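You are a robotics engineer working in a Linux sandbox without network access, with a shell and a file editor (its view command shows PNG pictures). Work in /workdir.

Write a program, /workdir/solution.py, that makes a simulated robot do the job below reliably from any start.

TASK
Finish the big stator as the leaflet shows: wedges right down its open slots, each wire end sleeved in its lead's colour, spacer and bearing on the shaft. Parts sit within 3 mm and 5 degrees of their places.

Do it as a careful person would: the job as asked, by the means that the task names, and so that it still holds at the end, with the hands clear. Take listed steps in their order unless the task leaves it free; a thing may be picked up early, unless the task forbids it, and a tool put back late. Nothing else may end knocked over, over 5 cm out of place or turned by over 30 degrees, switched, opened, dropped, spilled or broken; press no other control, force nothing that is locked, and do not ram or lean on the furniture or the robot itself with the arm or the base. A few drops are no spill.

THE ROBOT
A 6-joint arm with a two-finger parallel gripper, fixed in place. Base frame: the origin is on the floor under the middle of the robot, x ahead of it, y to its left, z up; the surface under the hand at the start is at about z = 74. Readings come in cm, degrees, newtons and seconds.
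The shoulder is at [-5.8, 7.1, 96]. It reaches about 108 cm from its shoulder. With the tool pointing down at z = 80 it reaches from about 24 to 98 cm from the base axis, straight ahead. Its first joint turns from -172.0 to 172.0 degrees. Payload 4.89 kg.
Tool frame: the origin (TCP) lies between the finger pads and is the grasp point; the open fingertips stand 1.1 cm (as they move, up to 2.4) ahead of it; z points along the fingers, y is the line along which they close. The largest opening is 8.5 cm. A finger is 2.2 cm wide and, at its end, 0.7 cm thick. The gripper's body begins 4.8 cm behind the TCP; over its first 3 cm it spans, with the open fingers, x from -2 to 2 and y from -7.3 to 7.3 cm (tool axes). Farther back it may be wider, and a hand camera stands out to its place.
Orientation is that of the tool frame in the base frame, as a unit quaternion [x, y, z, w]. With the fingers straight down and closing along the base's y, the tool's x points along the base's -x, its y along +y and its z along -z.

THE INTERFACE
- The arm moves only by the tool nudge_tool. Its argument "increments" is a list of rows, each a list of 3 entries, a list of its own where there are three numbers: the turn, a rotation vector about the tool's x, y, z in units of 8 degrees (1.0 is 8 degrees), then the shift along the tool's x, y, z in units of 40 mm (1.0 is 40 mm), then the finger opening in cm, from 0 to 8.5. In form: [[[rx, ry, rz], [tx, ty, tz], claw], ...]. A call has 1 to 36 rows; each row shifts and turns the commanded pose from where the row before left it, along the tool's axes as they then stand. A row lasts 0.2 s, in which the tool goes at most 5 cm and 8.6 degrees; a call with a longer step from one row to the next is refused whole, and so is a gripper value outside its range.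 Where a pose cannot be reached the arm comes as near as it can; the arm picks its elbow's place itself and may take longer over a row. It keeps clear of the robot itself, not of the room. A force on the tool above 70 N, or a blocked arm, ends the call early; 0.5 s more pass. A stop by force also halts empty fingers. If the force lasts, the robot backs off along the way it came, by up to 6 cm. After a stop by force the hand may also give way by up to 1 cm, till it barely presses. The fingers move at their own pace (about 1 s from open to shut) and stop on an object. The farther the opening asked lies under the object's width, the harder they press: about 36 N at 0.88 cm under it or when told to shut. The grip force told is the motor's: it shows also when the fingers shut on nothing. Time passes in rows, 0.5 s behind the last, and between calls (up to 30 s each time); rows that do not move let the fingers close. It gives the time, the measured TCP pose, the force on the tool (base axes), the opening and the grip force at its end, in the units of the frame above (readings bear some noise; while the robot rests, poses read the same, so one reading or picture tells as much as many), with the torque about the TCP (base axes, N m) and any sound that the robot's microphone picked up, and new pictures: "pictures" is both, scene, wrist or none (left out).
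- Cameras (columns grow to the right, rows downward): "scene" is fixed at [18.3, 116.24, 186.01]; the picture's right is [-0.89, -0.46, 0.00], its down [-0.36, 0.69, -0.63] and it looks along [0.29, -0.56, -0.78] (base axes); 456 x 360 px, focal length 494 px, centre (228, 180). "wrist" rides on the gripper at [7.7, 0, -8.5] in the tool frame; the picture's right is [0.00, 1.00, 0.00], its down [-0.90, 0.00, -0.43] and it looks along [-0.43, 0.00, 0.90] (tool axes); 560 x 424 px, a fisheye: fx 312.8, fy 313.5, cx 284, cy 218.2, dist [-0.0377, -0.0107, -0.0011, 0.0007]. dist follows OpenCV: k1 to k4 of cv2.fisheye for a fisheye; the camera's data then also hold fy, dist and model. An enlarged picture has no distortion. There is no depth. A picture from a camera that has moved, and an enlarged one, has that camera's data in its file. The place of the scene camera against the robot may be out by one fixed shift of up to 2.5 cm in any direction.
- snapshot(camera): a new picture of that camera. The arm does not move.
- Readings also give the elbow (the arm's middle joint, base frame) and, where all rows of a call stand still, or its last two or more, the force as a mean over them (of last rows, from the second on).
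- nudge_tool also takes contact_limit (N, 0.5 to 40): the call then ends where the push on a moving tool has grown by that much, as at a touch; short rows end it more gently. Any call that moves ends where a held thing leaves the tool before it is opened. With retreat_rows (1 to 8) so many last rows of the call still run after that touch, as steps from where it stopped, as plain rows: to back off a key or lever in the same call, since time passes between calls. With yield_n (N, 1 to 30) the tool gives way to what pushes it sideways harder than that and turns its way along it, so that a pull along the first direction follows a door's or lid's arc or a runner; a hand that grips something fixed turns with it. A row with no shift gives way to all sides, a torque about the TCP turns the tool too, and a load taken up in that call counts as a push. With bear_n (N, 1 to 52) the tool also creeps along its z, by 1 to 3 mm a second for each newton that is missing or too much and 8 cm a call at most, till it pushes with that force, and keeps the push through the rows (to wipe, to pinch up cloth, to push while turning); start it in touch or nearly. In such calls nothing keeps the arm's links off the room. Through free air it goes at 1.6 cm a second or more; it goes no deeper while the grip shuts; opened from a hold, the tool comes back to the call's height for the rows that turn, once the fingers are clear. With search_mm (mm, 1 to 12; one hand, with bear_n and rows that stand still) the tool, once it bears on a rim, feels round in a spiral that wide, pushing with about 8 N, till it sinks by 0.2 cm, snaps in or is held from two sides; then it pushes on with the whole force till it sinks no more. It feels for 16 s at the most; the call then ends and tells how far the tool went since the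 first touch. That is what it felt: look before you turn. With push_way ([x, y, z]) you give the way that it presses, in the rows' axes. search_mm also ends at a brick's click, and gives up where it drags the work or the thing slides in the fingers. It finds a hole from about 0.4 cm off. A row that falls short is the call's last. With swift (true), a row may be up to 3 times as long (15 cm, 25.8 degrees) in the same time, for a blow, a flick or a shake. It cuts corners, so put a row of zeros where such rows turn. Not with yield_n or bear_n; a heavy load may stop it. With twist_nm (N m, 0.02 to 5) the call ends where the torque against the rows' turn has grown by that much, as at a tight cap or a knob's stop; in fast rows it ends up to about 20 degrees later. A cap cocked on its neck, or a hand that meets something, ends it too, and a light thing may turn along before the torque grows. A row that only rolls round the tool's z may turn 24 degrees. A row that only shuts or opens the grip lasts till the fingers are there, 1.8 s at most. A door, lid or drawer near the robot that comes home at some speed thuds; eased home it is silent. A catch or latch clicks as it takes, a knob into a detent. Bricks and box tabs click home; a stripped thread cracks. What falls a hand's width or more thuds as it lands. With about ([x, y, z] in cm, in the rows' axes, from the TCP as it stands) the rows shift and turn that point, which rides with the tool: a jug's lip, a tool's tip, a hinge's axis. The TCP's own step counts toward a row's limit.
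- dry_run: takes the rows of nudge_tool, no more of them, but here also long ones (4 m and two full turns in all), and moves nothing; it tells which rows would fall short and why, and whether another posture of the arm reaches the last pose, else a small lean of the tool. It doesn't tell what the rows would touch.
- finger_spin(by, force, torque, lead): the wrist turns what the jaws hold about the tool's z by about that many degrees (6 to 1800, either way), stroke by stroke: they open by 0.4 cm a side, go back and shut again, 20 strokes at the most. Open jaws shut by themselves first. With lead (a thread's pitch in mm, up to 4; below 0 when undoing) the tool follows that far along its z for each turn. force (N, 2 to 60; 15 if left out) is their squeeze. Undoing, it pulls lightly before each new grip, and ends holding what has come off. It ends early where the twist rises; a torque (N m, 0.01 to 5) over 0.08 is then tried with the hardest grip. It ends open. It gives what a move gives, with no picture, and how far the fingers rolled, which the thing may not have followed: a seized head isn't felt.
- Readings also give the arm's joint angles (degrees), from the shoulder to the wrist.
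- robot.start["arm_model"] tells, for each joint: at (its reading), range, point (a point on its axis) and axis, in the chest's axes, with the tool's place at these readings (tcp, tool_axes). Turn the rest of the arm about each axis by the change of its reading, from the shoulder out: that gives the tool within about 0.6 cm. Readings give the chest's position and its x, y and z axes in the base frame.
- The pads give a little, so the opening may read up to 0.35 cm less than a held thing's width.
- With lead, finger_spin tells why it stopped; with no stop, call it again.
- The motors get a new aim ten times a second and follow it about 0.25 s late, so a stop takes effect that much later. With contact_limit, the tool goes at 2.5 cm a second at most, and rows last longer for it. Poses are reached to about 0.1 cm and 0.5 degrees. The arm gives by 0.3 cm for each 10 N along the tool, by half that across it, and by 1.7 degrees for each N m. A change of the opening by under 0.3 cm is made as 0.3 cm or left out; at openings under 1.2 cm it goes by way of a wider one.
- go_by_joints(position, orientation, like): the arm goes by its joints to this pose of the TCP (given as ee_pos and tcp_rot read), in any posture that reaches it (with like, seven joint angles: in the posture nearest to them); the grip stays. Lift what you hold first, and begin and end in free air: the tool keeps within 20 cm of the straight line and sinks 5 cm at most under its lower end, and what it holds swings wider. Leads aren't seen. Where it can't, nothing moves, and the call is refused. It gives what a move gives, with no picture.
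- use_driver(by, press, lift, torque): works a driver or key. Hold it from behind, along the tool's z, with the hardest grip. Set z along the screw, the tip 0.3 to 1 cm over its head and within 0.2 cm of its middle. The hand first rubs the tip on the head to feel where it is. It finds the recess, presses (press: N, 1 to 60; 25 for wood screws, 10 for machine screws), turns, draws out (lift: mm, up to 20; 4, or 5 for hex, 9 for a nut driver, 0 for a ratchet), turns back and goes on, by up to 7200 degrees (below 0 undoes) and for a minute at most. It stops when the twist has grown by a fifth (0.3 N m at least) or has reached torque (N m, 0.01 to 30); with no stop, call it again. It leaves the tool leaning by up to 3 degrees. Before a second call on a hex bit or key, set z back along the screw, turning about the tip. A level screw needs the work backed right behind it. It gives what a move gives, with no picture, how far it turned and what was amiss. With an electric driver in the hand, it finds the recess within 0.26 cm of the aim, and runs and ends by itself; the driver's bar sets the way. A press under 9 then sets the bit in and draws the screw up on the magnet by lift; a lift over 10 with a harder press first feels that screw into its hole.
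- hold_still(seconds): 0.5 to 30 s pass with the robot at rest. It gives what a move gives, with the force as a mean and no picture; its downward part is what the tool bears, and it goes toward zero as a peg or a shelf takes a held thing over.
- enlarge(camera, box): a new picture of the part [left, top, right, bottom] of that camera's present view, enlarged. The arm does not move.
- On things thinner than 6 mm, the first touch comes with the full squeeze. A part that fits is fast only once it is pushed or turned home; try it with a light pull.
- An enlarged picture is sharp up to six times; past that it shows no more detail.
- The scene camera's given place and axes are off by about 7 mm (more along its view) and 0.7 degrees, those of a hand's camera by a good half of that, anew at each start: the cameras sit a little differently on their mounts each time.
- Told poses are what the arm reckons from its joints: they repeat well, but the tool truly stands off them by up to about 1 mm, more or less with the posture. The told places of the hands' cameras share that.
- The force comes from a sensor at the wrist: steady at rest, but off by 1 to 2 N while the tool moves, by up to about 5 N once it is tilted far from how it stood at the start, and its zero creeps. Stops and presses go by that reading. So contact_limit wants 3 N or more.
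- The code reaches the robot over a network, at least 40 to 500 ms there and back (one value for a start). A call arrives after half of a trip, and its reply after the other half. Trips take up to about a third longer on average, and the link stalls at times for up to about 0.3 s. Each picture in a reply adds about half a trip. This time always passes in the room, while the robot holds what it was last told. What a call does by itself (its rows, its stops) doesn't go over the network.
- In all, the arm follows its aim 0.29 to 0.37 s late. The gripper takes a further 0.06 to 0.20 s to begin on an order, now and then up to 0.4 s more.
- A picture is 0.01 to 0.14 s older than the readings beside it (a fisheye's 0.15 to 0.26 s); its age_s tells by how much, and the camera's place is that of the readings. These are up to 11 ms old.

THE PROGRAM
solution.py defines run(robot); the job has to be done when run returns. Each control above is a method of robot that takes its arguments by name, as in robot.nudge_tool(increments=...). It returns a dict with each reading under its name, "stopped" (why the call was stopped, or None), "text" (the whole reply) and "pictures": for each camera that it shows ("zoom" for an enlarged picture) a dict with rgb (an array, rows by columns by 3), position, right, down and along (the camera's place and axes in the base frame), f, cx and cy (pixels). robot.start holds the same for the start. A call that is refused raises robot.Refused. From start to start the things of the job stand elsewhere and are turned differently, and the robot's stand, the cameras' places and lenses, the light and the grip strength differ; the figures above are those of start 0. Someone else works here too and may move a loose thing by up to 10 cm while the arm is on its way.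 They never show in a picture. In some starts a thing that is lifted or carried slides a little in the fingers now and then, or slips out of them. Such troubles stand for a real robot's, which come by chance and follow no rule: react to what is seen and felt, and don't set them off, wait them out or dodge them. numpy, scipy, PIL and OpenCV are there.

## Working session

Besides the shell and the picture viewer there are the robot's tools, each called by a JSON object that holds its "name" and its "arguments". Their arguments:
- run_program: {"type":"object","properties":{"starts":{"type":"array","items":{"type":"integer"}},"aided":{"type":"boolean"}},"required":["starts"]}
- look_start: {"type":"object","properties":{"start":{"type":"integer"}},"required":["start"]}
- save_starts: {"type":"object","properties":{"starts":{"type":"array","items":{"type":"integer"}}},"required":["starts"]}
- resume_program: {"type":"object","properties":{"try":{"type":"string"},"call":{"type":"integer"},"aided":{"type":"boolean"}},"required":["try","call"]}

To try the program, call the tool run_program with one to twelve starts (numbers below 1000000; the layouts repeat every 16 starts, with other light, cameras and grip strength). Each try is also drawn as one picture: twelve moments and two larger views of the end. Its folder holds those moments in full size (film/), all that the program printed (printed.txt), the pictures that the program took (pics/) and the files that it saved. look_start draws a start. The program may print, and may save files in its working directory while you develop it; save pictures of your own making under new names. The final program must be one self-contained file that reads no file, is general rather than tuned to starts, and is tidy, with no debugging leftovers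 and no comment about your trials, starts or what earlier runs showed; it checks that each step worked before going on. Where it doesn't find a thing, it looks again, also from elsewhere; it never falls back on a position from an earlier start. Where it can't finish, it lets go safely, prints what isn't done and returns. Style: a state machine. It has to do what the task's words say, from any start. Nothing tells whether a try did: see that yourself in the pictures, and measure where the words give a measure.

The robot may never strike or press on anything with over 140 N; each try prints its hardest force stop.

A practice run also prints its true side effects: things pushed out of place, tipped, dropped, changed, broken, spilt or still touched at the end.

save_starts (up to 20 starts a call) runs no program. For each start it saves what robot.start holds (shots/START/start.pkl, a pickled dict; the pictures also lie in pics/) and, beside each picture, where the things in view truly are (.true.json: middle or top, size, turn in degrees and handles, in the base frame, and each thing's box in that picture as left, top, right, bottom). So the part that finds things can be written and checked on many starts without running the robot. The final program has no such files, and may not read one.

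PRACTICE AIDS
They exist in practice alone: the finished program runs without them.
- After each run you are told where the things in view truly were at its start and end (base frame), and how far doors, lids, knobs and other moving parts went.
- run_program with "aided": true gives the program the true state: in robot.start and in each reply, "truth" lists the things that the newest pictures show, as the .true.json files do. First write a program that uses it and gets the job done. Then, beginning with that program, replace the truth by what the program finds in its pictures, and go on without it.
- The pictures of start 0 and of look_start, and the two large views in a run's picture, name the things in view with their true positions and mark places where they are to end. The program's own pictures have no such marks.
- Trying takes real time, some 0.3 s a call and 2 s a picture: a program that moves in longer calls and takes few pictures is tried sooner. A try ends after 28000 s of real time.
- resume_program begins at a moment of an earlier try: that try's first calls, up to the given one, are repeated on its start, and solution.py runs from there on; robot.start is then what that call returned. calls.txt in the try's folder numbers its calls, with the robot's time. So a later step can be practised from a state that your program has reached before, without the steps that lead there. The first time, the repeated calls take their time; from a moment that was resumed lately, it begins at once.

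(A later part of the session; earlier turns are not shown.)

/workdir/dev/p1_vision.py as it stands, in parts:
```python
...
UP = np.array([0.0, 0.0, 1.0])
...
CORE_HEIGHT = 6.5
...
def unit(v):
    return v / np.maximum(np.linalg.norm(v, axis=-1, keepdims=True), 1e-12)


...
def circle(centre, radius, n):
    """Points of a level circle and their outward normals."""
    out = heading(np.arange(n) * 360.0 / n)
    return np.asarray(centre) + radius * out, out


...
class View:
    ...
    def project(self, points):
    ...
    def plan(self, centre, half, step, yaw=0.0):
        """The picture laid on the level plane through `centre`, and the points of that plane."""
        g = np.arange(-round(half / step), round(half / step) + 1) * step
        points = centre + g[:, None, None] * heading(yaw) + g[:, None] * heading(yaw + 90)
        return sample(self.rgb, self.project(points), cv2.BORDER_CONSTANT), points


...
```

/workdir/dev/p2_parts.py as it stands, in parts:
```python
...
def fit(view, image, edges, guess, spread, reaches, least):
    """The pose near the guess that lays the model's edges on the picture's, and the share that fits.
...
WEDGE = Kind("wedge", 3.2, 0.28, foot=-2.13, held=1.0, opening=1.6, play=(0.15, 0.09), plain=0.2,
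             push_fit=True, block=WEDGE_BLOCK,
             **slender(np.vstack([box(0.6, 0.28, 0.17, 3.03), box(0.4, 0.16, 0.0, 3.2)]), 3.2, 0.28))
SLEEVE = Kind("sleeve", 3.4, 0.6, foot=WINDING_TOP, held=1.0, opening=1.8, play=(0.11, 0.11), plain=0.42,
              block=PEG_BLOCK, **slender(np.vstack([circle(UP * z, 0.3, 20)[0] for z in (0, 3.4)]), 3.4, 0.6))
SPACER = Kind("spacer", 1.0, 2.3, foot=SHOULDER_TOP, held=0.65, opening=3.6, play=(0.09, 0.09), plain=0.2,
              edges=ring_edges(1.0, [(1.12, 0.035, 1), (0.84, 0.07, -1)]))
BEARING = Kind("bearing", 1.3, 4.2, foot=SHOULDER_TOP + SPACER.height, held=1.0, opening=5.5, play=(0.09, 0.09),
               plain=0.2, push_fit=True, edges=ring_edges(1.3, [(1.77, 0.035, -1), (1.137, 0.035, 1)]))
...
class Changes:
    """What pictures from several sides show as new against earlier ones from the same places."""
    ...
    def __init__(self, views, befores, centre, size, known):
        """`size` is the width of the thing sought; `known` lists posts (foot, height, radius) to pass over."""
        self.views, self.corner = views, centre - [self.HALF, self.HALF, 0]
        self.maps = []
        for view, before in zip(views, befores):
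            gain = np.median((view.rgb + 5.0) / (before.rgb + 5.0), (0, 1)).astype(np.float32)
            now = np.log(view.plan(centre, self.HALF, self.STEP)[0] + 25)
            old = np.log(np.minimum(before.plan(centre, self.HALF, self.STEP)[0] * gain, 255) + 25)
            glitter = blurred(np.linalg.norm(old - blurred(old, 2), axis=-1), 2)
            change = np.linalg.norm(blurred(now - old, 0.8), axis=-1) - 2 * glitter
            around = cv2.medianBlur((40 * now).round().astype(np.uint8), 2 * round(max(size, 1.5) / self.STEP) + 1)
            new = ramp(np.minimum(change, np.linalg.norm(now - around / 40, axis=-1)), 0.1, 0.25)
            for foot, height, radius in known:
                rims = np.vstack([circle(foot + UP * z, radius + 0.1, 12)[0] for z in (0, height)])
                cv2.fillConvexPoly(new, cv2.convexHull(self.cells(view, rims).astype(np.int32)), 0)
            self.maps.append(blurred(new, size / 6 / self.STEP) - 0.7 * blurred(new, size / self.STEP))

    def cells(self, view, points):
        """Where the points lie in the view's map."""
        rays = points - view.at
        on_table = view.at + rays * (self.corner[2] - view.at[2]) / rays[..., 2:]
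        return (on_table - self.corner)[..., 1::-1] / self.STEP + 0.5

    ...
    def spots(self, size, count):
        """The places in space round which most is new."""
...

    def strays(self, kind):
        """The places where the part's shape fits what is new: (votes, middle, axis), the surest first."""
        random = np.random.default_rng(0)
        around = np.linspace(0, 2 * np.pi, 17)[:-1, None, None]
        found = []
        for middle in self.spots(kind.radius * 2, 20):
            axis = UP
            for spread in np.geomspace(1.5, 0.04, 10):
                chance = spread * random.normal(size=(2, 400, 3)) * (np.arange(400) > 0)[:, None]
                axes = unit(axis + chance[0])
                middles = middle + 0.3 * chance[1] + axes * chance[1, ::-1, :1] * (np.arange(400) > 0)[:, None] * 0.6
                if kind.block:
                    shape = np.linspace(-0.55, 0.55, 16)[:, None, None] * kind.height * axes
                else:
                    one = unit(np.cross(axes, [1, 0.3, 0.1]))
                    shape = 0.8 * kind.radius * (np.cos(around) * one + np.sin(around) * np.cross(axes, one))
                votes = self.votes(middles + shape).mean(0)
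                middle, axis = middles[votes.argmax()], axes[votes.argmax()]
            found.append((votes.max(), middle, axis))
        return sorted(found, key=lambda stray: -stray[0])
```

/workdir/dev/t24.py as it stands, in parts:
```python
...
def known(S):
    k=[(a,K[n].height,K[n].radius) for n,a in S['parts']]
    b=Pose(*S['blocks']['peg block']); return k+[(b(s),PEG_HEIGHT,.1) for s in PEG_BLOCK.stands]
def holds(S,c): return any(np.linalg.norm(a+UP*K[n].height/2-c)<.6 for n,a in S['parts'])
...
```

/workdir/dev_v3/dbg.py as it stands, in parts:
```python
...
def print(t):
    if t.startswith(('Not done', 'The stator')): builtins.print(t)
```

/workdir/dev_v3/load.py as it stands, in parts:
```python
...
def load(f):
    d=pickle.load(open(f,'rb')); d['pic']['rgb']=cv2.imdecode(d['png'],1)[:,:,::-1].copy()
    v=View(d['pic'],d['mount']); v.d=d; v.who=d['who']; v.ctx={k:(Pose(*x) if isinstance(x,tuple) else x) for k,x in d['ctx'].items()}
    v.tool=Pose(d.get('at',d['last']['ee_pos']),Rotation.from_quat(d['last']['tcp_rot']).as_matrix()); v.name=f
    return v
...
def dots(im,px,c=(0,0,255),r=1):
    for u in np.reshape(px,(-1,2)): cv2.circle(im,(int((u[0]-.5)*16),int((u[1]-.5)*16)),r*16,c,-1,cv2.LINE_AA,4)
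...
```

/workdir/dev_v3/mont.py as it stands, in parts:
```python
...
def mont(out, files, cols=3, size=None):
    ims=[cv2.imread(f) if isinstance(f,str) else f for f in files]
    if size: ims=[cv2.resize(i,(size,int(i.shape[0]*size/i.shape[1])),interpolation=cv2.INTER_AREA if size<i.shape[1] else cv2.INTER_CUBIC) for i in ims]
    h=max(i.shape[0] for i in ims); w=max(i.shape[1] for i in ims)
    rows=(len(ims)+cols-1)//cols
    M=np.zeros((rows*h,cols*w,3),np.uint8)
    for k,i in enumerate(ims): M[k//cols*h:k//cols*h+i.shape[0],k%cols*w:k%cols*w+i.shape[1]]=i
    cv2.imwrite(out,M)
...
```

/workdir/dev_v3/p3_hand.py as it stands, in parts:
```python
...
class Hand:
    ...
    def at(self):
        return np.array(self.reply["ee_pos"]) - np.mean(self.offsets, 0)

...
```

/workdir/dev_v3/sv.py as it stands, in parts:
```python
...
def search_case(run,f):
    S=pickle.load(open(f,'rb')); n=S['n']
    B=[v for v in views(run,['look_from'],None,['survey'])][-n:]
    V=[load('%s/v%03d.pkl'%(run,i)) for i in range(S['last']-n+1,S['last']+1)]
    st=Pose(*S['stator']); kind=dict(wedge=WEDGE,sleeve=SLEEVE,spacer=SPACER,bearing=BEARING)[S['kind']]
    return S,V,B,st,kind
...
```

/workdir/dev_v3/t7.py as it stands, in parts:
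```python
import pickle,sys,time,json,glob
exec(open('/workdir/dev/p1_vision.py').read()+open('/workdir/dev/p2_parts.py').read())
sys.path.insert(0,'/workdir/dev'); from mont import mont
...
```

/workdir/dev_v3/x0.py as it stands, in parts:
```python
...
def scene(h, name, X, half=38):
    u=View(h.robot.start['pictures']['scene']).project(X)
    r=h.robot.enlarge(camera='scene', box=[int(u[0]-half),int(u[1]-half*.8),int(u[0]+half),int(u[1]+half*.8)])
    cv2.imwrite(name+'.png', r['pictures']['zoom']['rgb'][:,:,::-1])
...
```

```bash
cd /workdir && python3 - <<'EOF'
p='dev/p2_parts.py'; s=open(p).read()
old=s[s.index('    def strays(self, kind):'):]
new='''    def fit(self, kind, middle, axis, free):
        """The votes, middle and axis of the best fit of the part's shape. `free` masks how the two may change."""
        random = np.random.default_rng(0)
        around = np.linspace(0, 2 * np.pi, 17)[:-1, None, None]
        for spread in np.geomspace(1.5, 0.04, 12):
            shift, swing, slide = spread * random.normal(size=(3, 300, 3)) * (np.arange(300) > 0)[:, None]
            axes = unit(axis + swing * free[1])
            middles = middle + (0.3 * shift + 0.6 * slide[:, :1] * axes) * free[0]
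            if kind.block:
                shape = np.linspace(-LEN, LEN, 16)[:, None, None] * kind.height * axes
            else:
                one = unit(np.cross(axes, [1, 0.3, 0.1]))
                shape = 0.8 * kind.radius * (np.cos(around) * one + np.sin(around) * np.cross(axes, one))
            votes = self.votes(middles + shape).mean(0)
            middle, axis = middles[votes.argmax()], axes[votes.argmax()]
        return votes.max(), middle, axis

    def strays(self, kind):
        """The fits of the part's shape to what is new, the surest first."""
        return sorted((self.fit(kind, spot, UP, (1, 1)) for spot in self.spots(2 * kind.radius, 16)),
                      key=lambda stray: -stray[0])
LEN=0.45;DOG=0.7;SIG=6
'''
s=s.replace(old,new).replace("size / 6 / self.STEP) - 0.7 *","size / SIG / self.STEP) - DOG *"); open(p,'w').write(s)
EOF
cat > dev/t25.py <<'EOF'
exec(open('/workdir/dev/t24.py').read())
cases=[]
for run in sorted(glob.glob('/workdir/runs/025_start*')):
    f=sorted(glob.glob(run+'/s[0-9]*.pkl'))[-1]; cases.append(search_case(run,f))
for SIG,DOG in ((6,.7),(3,.7),(3,.3),(6,.3),(3,0)):
  Ch=[]
  for S,V,B,st,kind in cases:
    top=st.at[2]-CORE_HEIGHT
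    A=[t for t in S['truth'] if not holds(S,np.array(t['centre']))]
    T=[t for t in A if any(n in t['name'] for n in ('wedge','sleeve'))]
    kn=known(S)+[(np.array(t['centre'])-UP*t['size'][2]/2,t['size'][2],t['size'][0]/2) for t in A if t not in T]
    Ch.append((Changes(V,B,np.r_[st.at[:2],top],.6,kn),T,top))
  for LEN in (.4,.45,.5):
    E=[];R=[]
    for ch,T,top in Ch:
        for t in T:
            c=np.array(t['centre']); k=WEDGE if 'wedge' in t['name'] else SLEEVE
            v,m,a=ch.fit(k,c+[.2,.1,.3],UP,(1,1))
            E.append(np.r_[m-c,abs(np.degrees(np.arccos(abs(a[2])))-t['tilt'])])
            if t['tilt']==90: R.append(ch.fit(k,np.r_[m[:2],c[2]+.1*(k is WEDGE)],unit(a*[1,1,0]),([1,1,0],[1,1,0]))[0]/v)
    E=np.array(E); print(SIG,DOG,LEN,'med',np.median(E,0),'p90',np.percentile(abs(E),90,axis=0),'max',abs(E).max(0),'flat ratio',np.sort(R)[:4])
EOF
python3 dev/t25.py
```

```text
6 0.7 0.4 med [-0.06 -0.04  0.29  5.87] p90 [ 0.34  0.37  0.69 16.95] max [ 0.57  0.92  0.77 47.96] flat ratio [0.75 0.91 0.92 0.94]
6 0.7 0.45 med [-0.09 -0.04  0.24  2.79] p90 [ 0.22  0.2   0.49 10.3 ] max [ 0.27  0.77  0.56 40.68] flat ratio [0.9  0.92 0.95 0.96]
6 0.7 0.5 med [-0.07 -0.03  0.16  3.02] p90 [ 0.19  0.22  0.43 16.33] max [ 0.48  0.65  0.64 40.27] flat ratio [0.89 0.91 0.95 0.95]
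3 0.7 0.4 med [-0.07 -0.04  0.19  3.  ] p90 [ 0.26  0.26  0.5  10.02] max [ 0.45  1.15  0.73 45.32] flat ratio [0.81 0.92 0.96 0.97]
3 0.7 0.45 med [-0.07 -0.03  0.18  2.31] p90 [ 0.17  0.19  0.4  12.84] max [ 0.52  1.14  0.57 43.75] flat ratio [0.88 0.92 0.96 0.97]
3 0.7 0.5 med [-0.07 -0.02  0.17  3.03] p90 [ 0.15  0.19  0.34 15.41] max [ 0.45  0.7   0.44 39.36] flat ratio [0.89 0.91 0.94 0.95]
3 0.3 0.4 med [-0.06 -0.04  0.17  2.71] p90 [ 0.25  0.27  0.52 16.67] max [ 0.51  1.13  0.7  45.35] flat ratio [0.87 0.94 0.97 0.97]
3 0.3 0.45 med [-0.06 -0.03  0.19  2.49] p90 [ 0.18  0.23  0.41 16.23] max [ 0.56  0.87  0.72 48.01] flat ratio [0.9  0.94 0.95 0.96]
3 0.3 0.5 med [-0.06 -0.03  0.15  4.4 ] p90 [ 0.15  0.23  0.38 33.33] max [ 0.5   0.89  0.66 48.42] flat ratio [0.9  0.92 0.93 0.94]
6 0.3 0.4 med [-0.07 -0.05  0.23  5.73] p90 [ 0.37  0.36  0.66 20.52] max [ 0.55  0.92  0.75 48.87] flat ratio [0.8  0.92 0.94 0.95]
6 0.3 0.45 med [-0.08 -0.05  0.22  4.46] p90 [ 0.21  0.28  0.47 19.47] max [ 0.47  0.78  0.6  41.74] flat ratio [0.93 0.94 0.96 0.96]
6 0.3 0.5 med [-0.07 -0.05  0.17  4.96] p90 [ 0.17  0.24  0.42 24.31] max [ 0.47  0.63  0.6  44.04] flat ratio [0.92 0.93 0.94 0.95]
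3 0 0.4 med [-0.06 -0.05  0.18  3.03] p90 [ 0.26  0.28  0.53 23.01] max [ 0.52  1.12  0.7  45.43] flat ratio [0.9  0.95 0.97 0.97]
3 0 0.45 med [-0.06 -0.03  0.17  3.65] p90 [ 0.2   0.24  0.47 32.86] max [ 0.52  0.89  0.67 48.87] flat ratio [0.92 0.94 0.95 0.95]
3 0 0.5 med [-0.05 -0.02  0.14  5.49] p90 [ 0.15  0.19  0.34 27.04] max [ 0.43  0.37  0.6  44.85] flat ratio [0.91 0.92 0.92 0.94]
```

```bash
cd /workdir && sed -i 's/^LEN=0.45;DOG=0.7;SIG=6$//; s/-LEN, LEN/-0.47, 0.47/; s/size \/ SIG \/ self.STEP) - DOG \*/0.2 \/ self.STEP) - 0.7 */' dev/p2_parts.py && python3 dev/t24.py -1 spacer,bearing
```

```text
start28/s108.pkl spacer 5.8s
  6.0 brass spacer  [59.3, 42.4, 74.5] tilt 0 err [-0.12 -0.1  -0.03] tilt 74
  false 3.7 [88.1 46.8 74.2] 3.5 [60.7 34.9 74.3] 3.2 [71.4 26.  74.5] 2.9 [72.2 20.  74.5]
start28/s108.pkl bearing 5.7s
  4.5 sealed bearin [70.9, 33.7, 81.9] tilt 0 err [ 0.17 -0.48 -0.4 ] tilt 67
  false 2.8 [88.2 46.5 74.1] 2.5 [60.7 34.5 75.1] 1.6 [21.7 42.6 89.3] 1.3 [113.3  27.7  90.1]
start30/s108.pkl spacer 5.7s
  4.9 brass spacer  [66.4, 35.4, 81.7] tilt 90 err [ 0.35 -0.21 -0.58] tilt 50
  false 4.2 [64.1 52.4 74.3] 3.7 [52.  17.8 73.6] 3.6 [61.9 24.5 74.3] 3.5 [55.2 50.  74.2]
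start30/s108.pkl bearing 5.6s
  MISS sealed bearing [50.3, 16.3, 74.6] 180 8
  false 6.0 [50.9 16.9 73. ] 2.9 [57.1 48.9 73.9] 1.6 [63.9 84.4 79.5] 1.6 [65.7 71.2 90. ]
start33/s092.pkl spacer 5.1s
  MISS brass spacer [92.8, -56.1, 75.2] 90 8
  false 3.8 [67.7 14.1 74.3] 1.3 [42.3 -9.8 89.3] 1.3 [ 42.3 -18.5  89.3] 1.3 [ 42.3 -19.1  89.3]
start33/s092.pkl bearing 5.5s
  4.0 sealed bearin [79.3, 16.1, 74.6] tilt 0 err [-0.16 -0.94 -0.04] tilt 68
  false 0.8 [ 37.7 -19.7  91. ] 0.8 [ 37.7 -18.9  90.8] 0.8 [ 37.4 -21.   90.5] 0.8 [ 35.8 -20.2  91.1]
start34/s095.pkl spacer 5.1s
  MISS brass spacer [78.3, 11.3, 74.5] 0 8
  false 4.0 [69.6 47.2 74.4] 3.3 [61.5 21.9 74.3] 3.2 [65.8 41.9 74.5] 2.9 [70.5 43.5 74.4]
start34/s095.pkl bearing 6.1s
  5.3 sealed bearin [67.8, 7.7, 74.6] tilt 0 err [ 0.76  0.46 -0.23] tilt 60
  false 2.9 [56.4 37.7 74.3] 2.7 [61.5 22.2 73.5] 2.6 [69.8 45.2 75.3] 1.8 [67.7 32.7 79.5]
```

```bash
cd /workdir && cat > dev/t26.py <<'EOF'
exec(open('/workdir/dev/t24.py').read())
ims=[]
for run in sorted(glob.glob('/workdir/runs/025_start*')):
    f=sorted(glob.glob(run+'/s[0-9]*.pkl'))[-1]; S,V,B,st,kind=search_case(run,f); top=st.at[2]-CORE_HEIGHT
    A=[t for t in S['truth'] if not holds(S,np.array(t['centre']))]
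    for k in (SPACER,BEARING):
        t=[t for t in A if k.name in t['name']]
        if not t or t[0]['centre'][1]<-20: continue
        t=t[0]; c=np.array(t['centre'])
        kn=known(S)+[(np.array(u['centre'])-UP*u['size'][2]/2,u['size'][2],u['size'][0]/2) for u in A if u is not t]
        ch=Changes(V,B,np.r_[st.at[:2],top],k.width,kn)
        g=np.arange(-1.5,1.51,.1); M=c+np.stack(np.meshgrid(g,g,g),-1).reshape(-1,3)
        out=[]
        for rad in ((.4,.85),(.95,),(.75,)):
            shape=np.vstack([circle(0,r*k.radius,16)[0] for r in rad])
            v=ch.votes(M+shape[:,None]).mean(0); out.append('%.1f %s'%(v.max(),M[v.argmax()]-c))
        print(run[-2:],k.name,c,t['tilt'],*out)
        if c[2]>80:
            for v,m in zip(V,ch.maps):
                p=ch.cells(v,c[None])[0].astype(int); cc=v.at+(c-v.at)*(v.at[2]-top)/(v.at[2]-c[2])
                ims.append(v.plan(cc,6,.05)[0][:,:,::-1].astype(np.uint8))
            for v,m in zip(V,ch.maps):
                p=ch.cells(v,c[None])[0].astype(int)
                ims.append(cv2.cvtColor(np.clip(100+155*m[p[1]-50:p[1]+51,p[0]-50:p[0]+51],0,255).astype(np.uint8),cv2.COLOR_GRAY2BGR))
mont('/workdir/m.png',ims,8,200)
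EOF
python3 dev/t26.py
```

```text
28 spacer [59.3 42.4 74.5] 0 5.9 [ 0.  -0.1 -0.2] 5.6 [ 0.  -0.1 -0.2] 6.0 [-0.1 -0.1  0. ]
28 bearing [70.9 33.7 81.9] 0 4.0 [ 0.1 -0.5  0.3] 3.7 [0. 0. 0.] 4.2 [ 0.2 -0.1  0.6]
30 spacer [66.4 35.4 81.7] 90 4.0 [ 0.2 -0.1 -0.5] 3.6 [ 0.2  0.  -0.8] 4.4 [ 0.2 -0.1 -1. ]
30 bearing [50.3 16.3 74.6] 180 5.6 [ 0.5  0.4 -0.8] 5.6 [ 0.3  0.1 -0.9] 6.0 [ 0.4  0.6 -1. ]
33 bearing [79.3 16.1 74.6] 0 3.4 [-0.1 -0.3  0. ] 3.5 [ 0.1 -0.2 -0.3] 3.8 [-0.1 -0.5 -0.8]
34 spacer [78.3 11.3 74.5] 0 0.4 [ 1.5  0.2 -1. ] 0.4 [ 1.5  1.5 -1.5] 0.4 [1.5 0.6 0.5]
34 bearing [67.8  7.7 74.6] 0 5.0 [ 0.2  0.  -0.8] 5.0 [ 0.3 -0.1 -0.6] 5.2 [ 0.3  0.1 -0.8]
```

View /workdir/m.png

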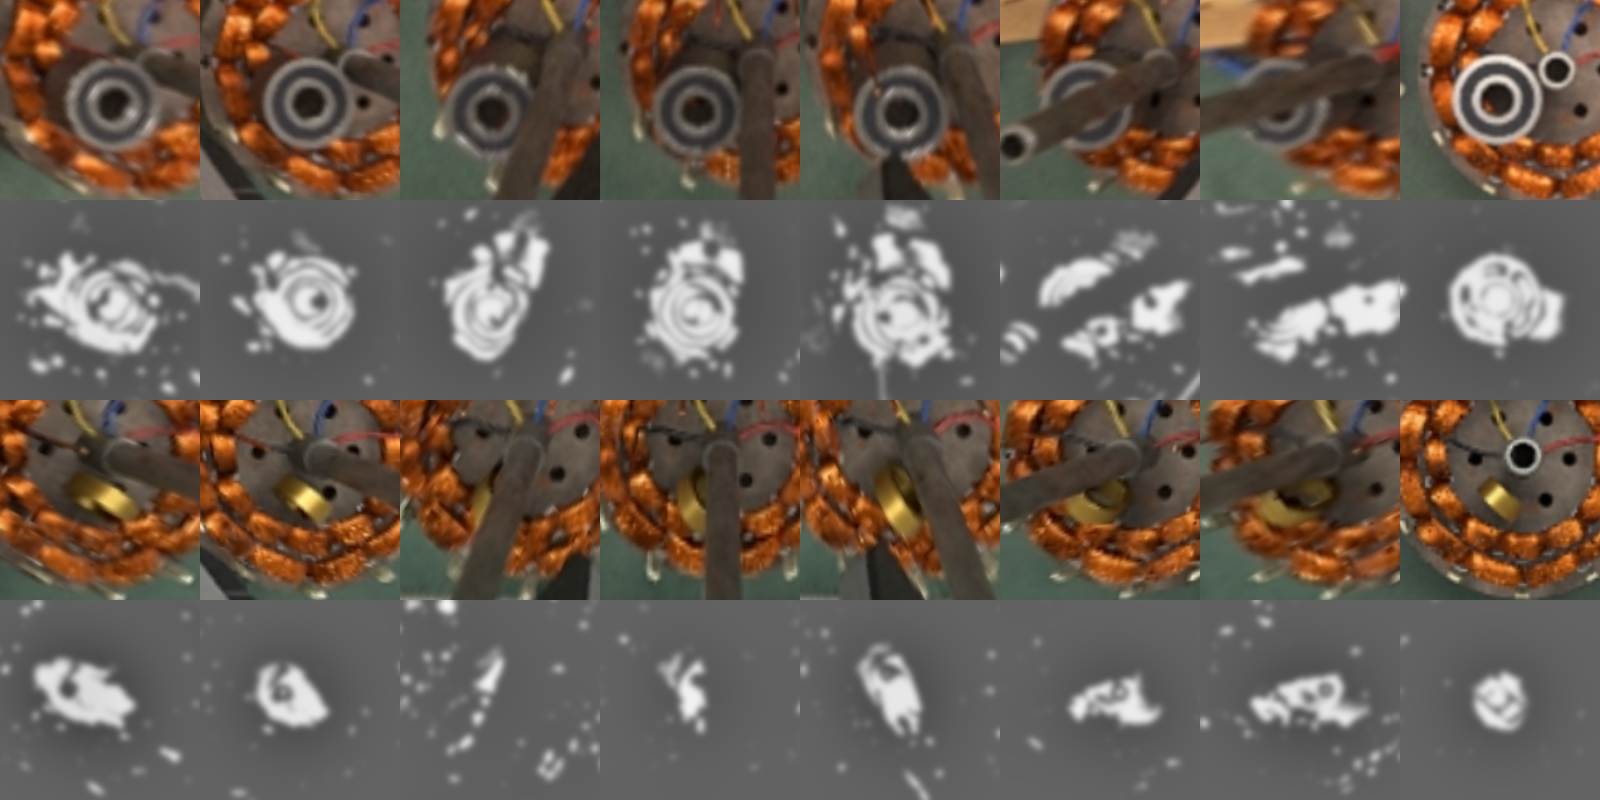

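```bash
cd /workdir && cat > dev/t27.py <<'EOF'
exec(open('/workdir/dev/t24.py').read())
run='/workdir/runs/025_start30'
f=sorted(glob.glob(run+'/s[0-9]*.pkl'))[-1]; S,V,B,st,kind=search_case(run,f); top=st.at[2]-CORE_HEIGHT
ims=[]
for v in (V[0],V[2],V[3],V[4],V[6],V[1]):
    p=v.project(st.at-UP*3); x,y=int(p[0]),int(p[1]); s=4
    im=cv2.resize(cv2.copyMakeBorder(bgr(v),100,100,100,100,0)[y:y+200,x:x+200],None,fx=s,fy=s,interpolation=cv2.INTER_CUBIC)
    im=np.clip(255*(im/255.)**.7,0,255).astype(np.uint8)
    for z,c in ((-6.5,(0,0,255)),(-2.3,(255,0,0))): dots(im,(v.project(st(circle(UP*z,7,36)[0]))-[x-100,y-100])*s,c,2)
    ims.append(im)
mont('/workdir/m.png',ims,3,600)
EOF
python3 dev/t27.py; python3 -c "
import json
for t in json.load(open('/workdir/shots/30/pics/000_scene.true.json'))['things'] if 0 else []: pass
" ; ls shots/30 shots/30/pics 2>/dev/null | head; python3 - <<'EOF'
import json,glob
f=glob.glob('/workdir/shots/30/**/*scene.true.json',recursive=True)[0]; T=json.load(open(f))
T=T if isinstance(T,list) else T.get('things',T)
for t in T:
    if 'wedge' not in t['name'] and 'sleeve' not in t['name']: print(t)
EOF
```

```text
shots/30:
pics
start.pkl

shots/30/pics:
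000_scene.json
000_scene.png
000_scene.true.json
000_wrist.json
000_wrist.png
{'name': 'brass spacer', 'centre': [72.0, 25.4, 74.5], 'size': [2.3, 2.3, 1.0], 'yaw': -25.0, 'tilt': 0, 'foot_top_z': [74.0, 75.0], 'box': [334, 241, 348, 254]}
{'name': 'sealed bearing', 'centre': [73.8, 12.0, 74.6], 'size': [4.2, 4.2, 1.3], 'yaw': 102.0, 'tilt': 0, 'foot_top_z': [74.0, 75.3], 'box': [386, 283, 413, 307]}
```

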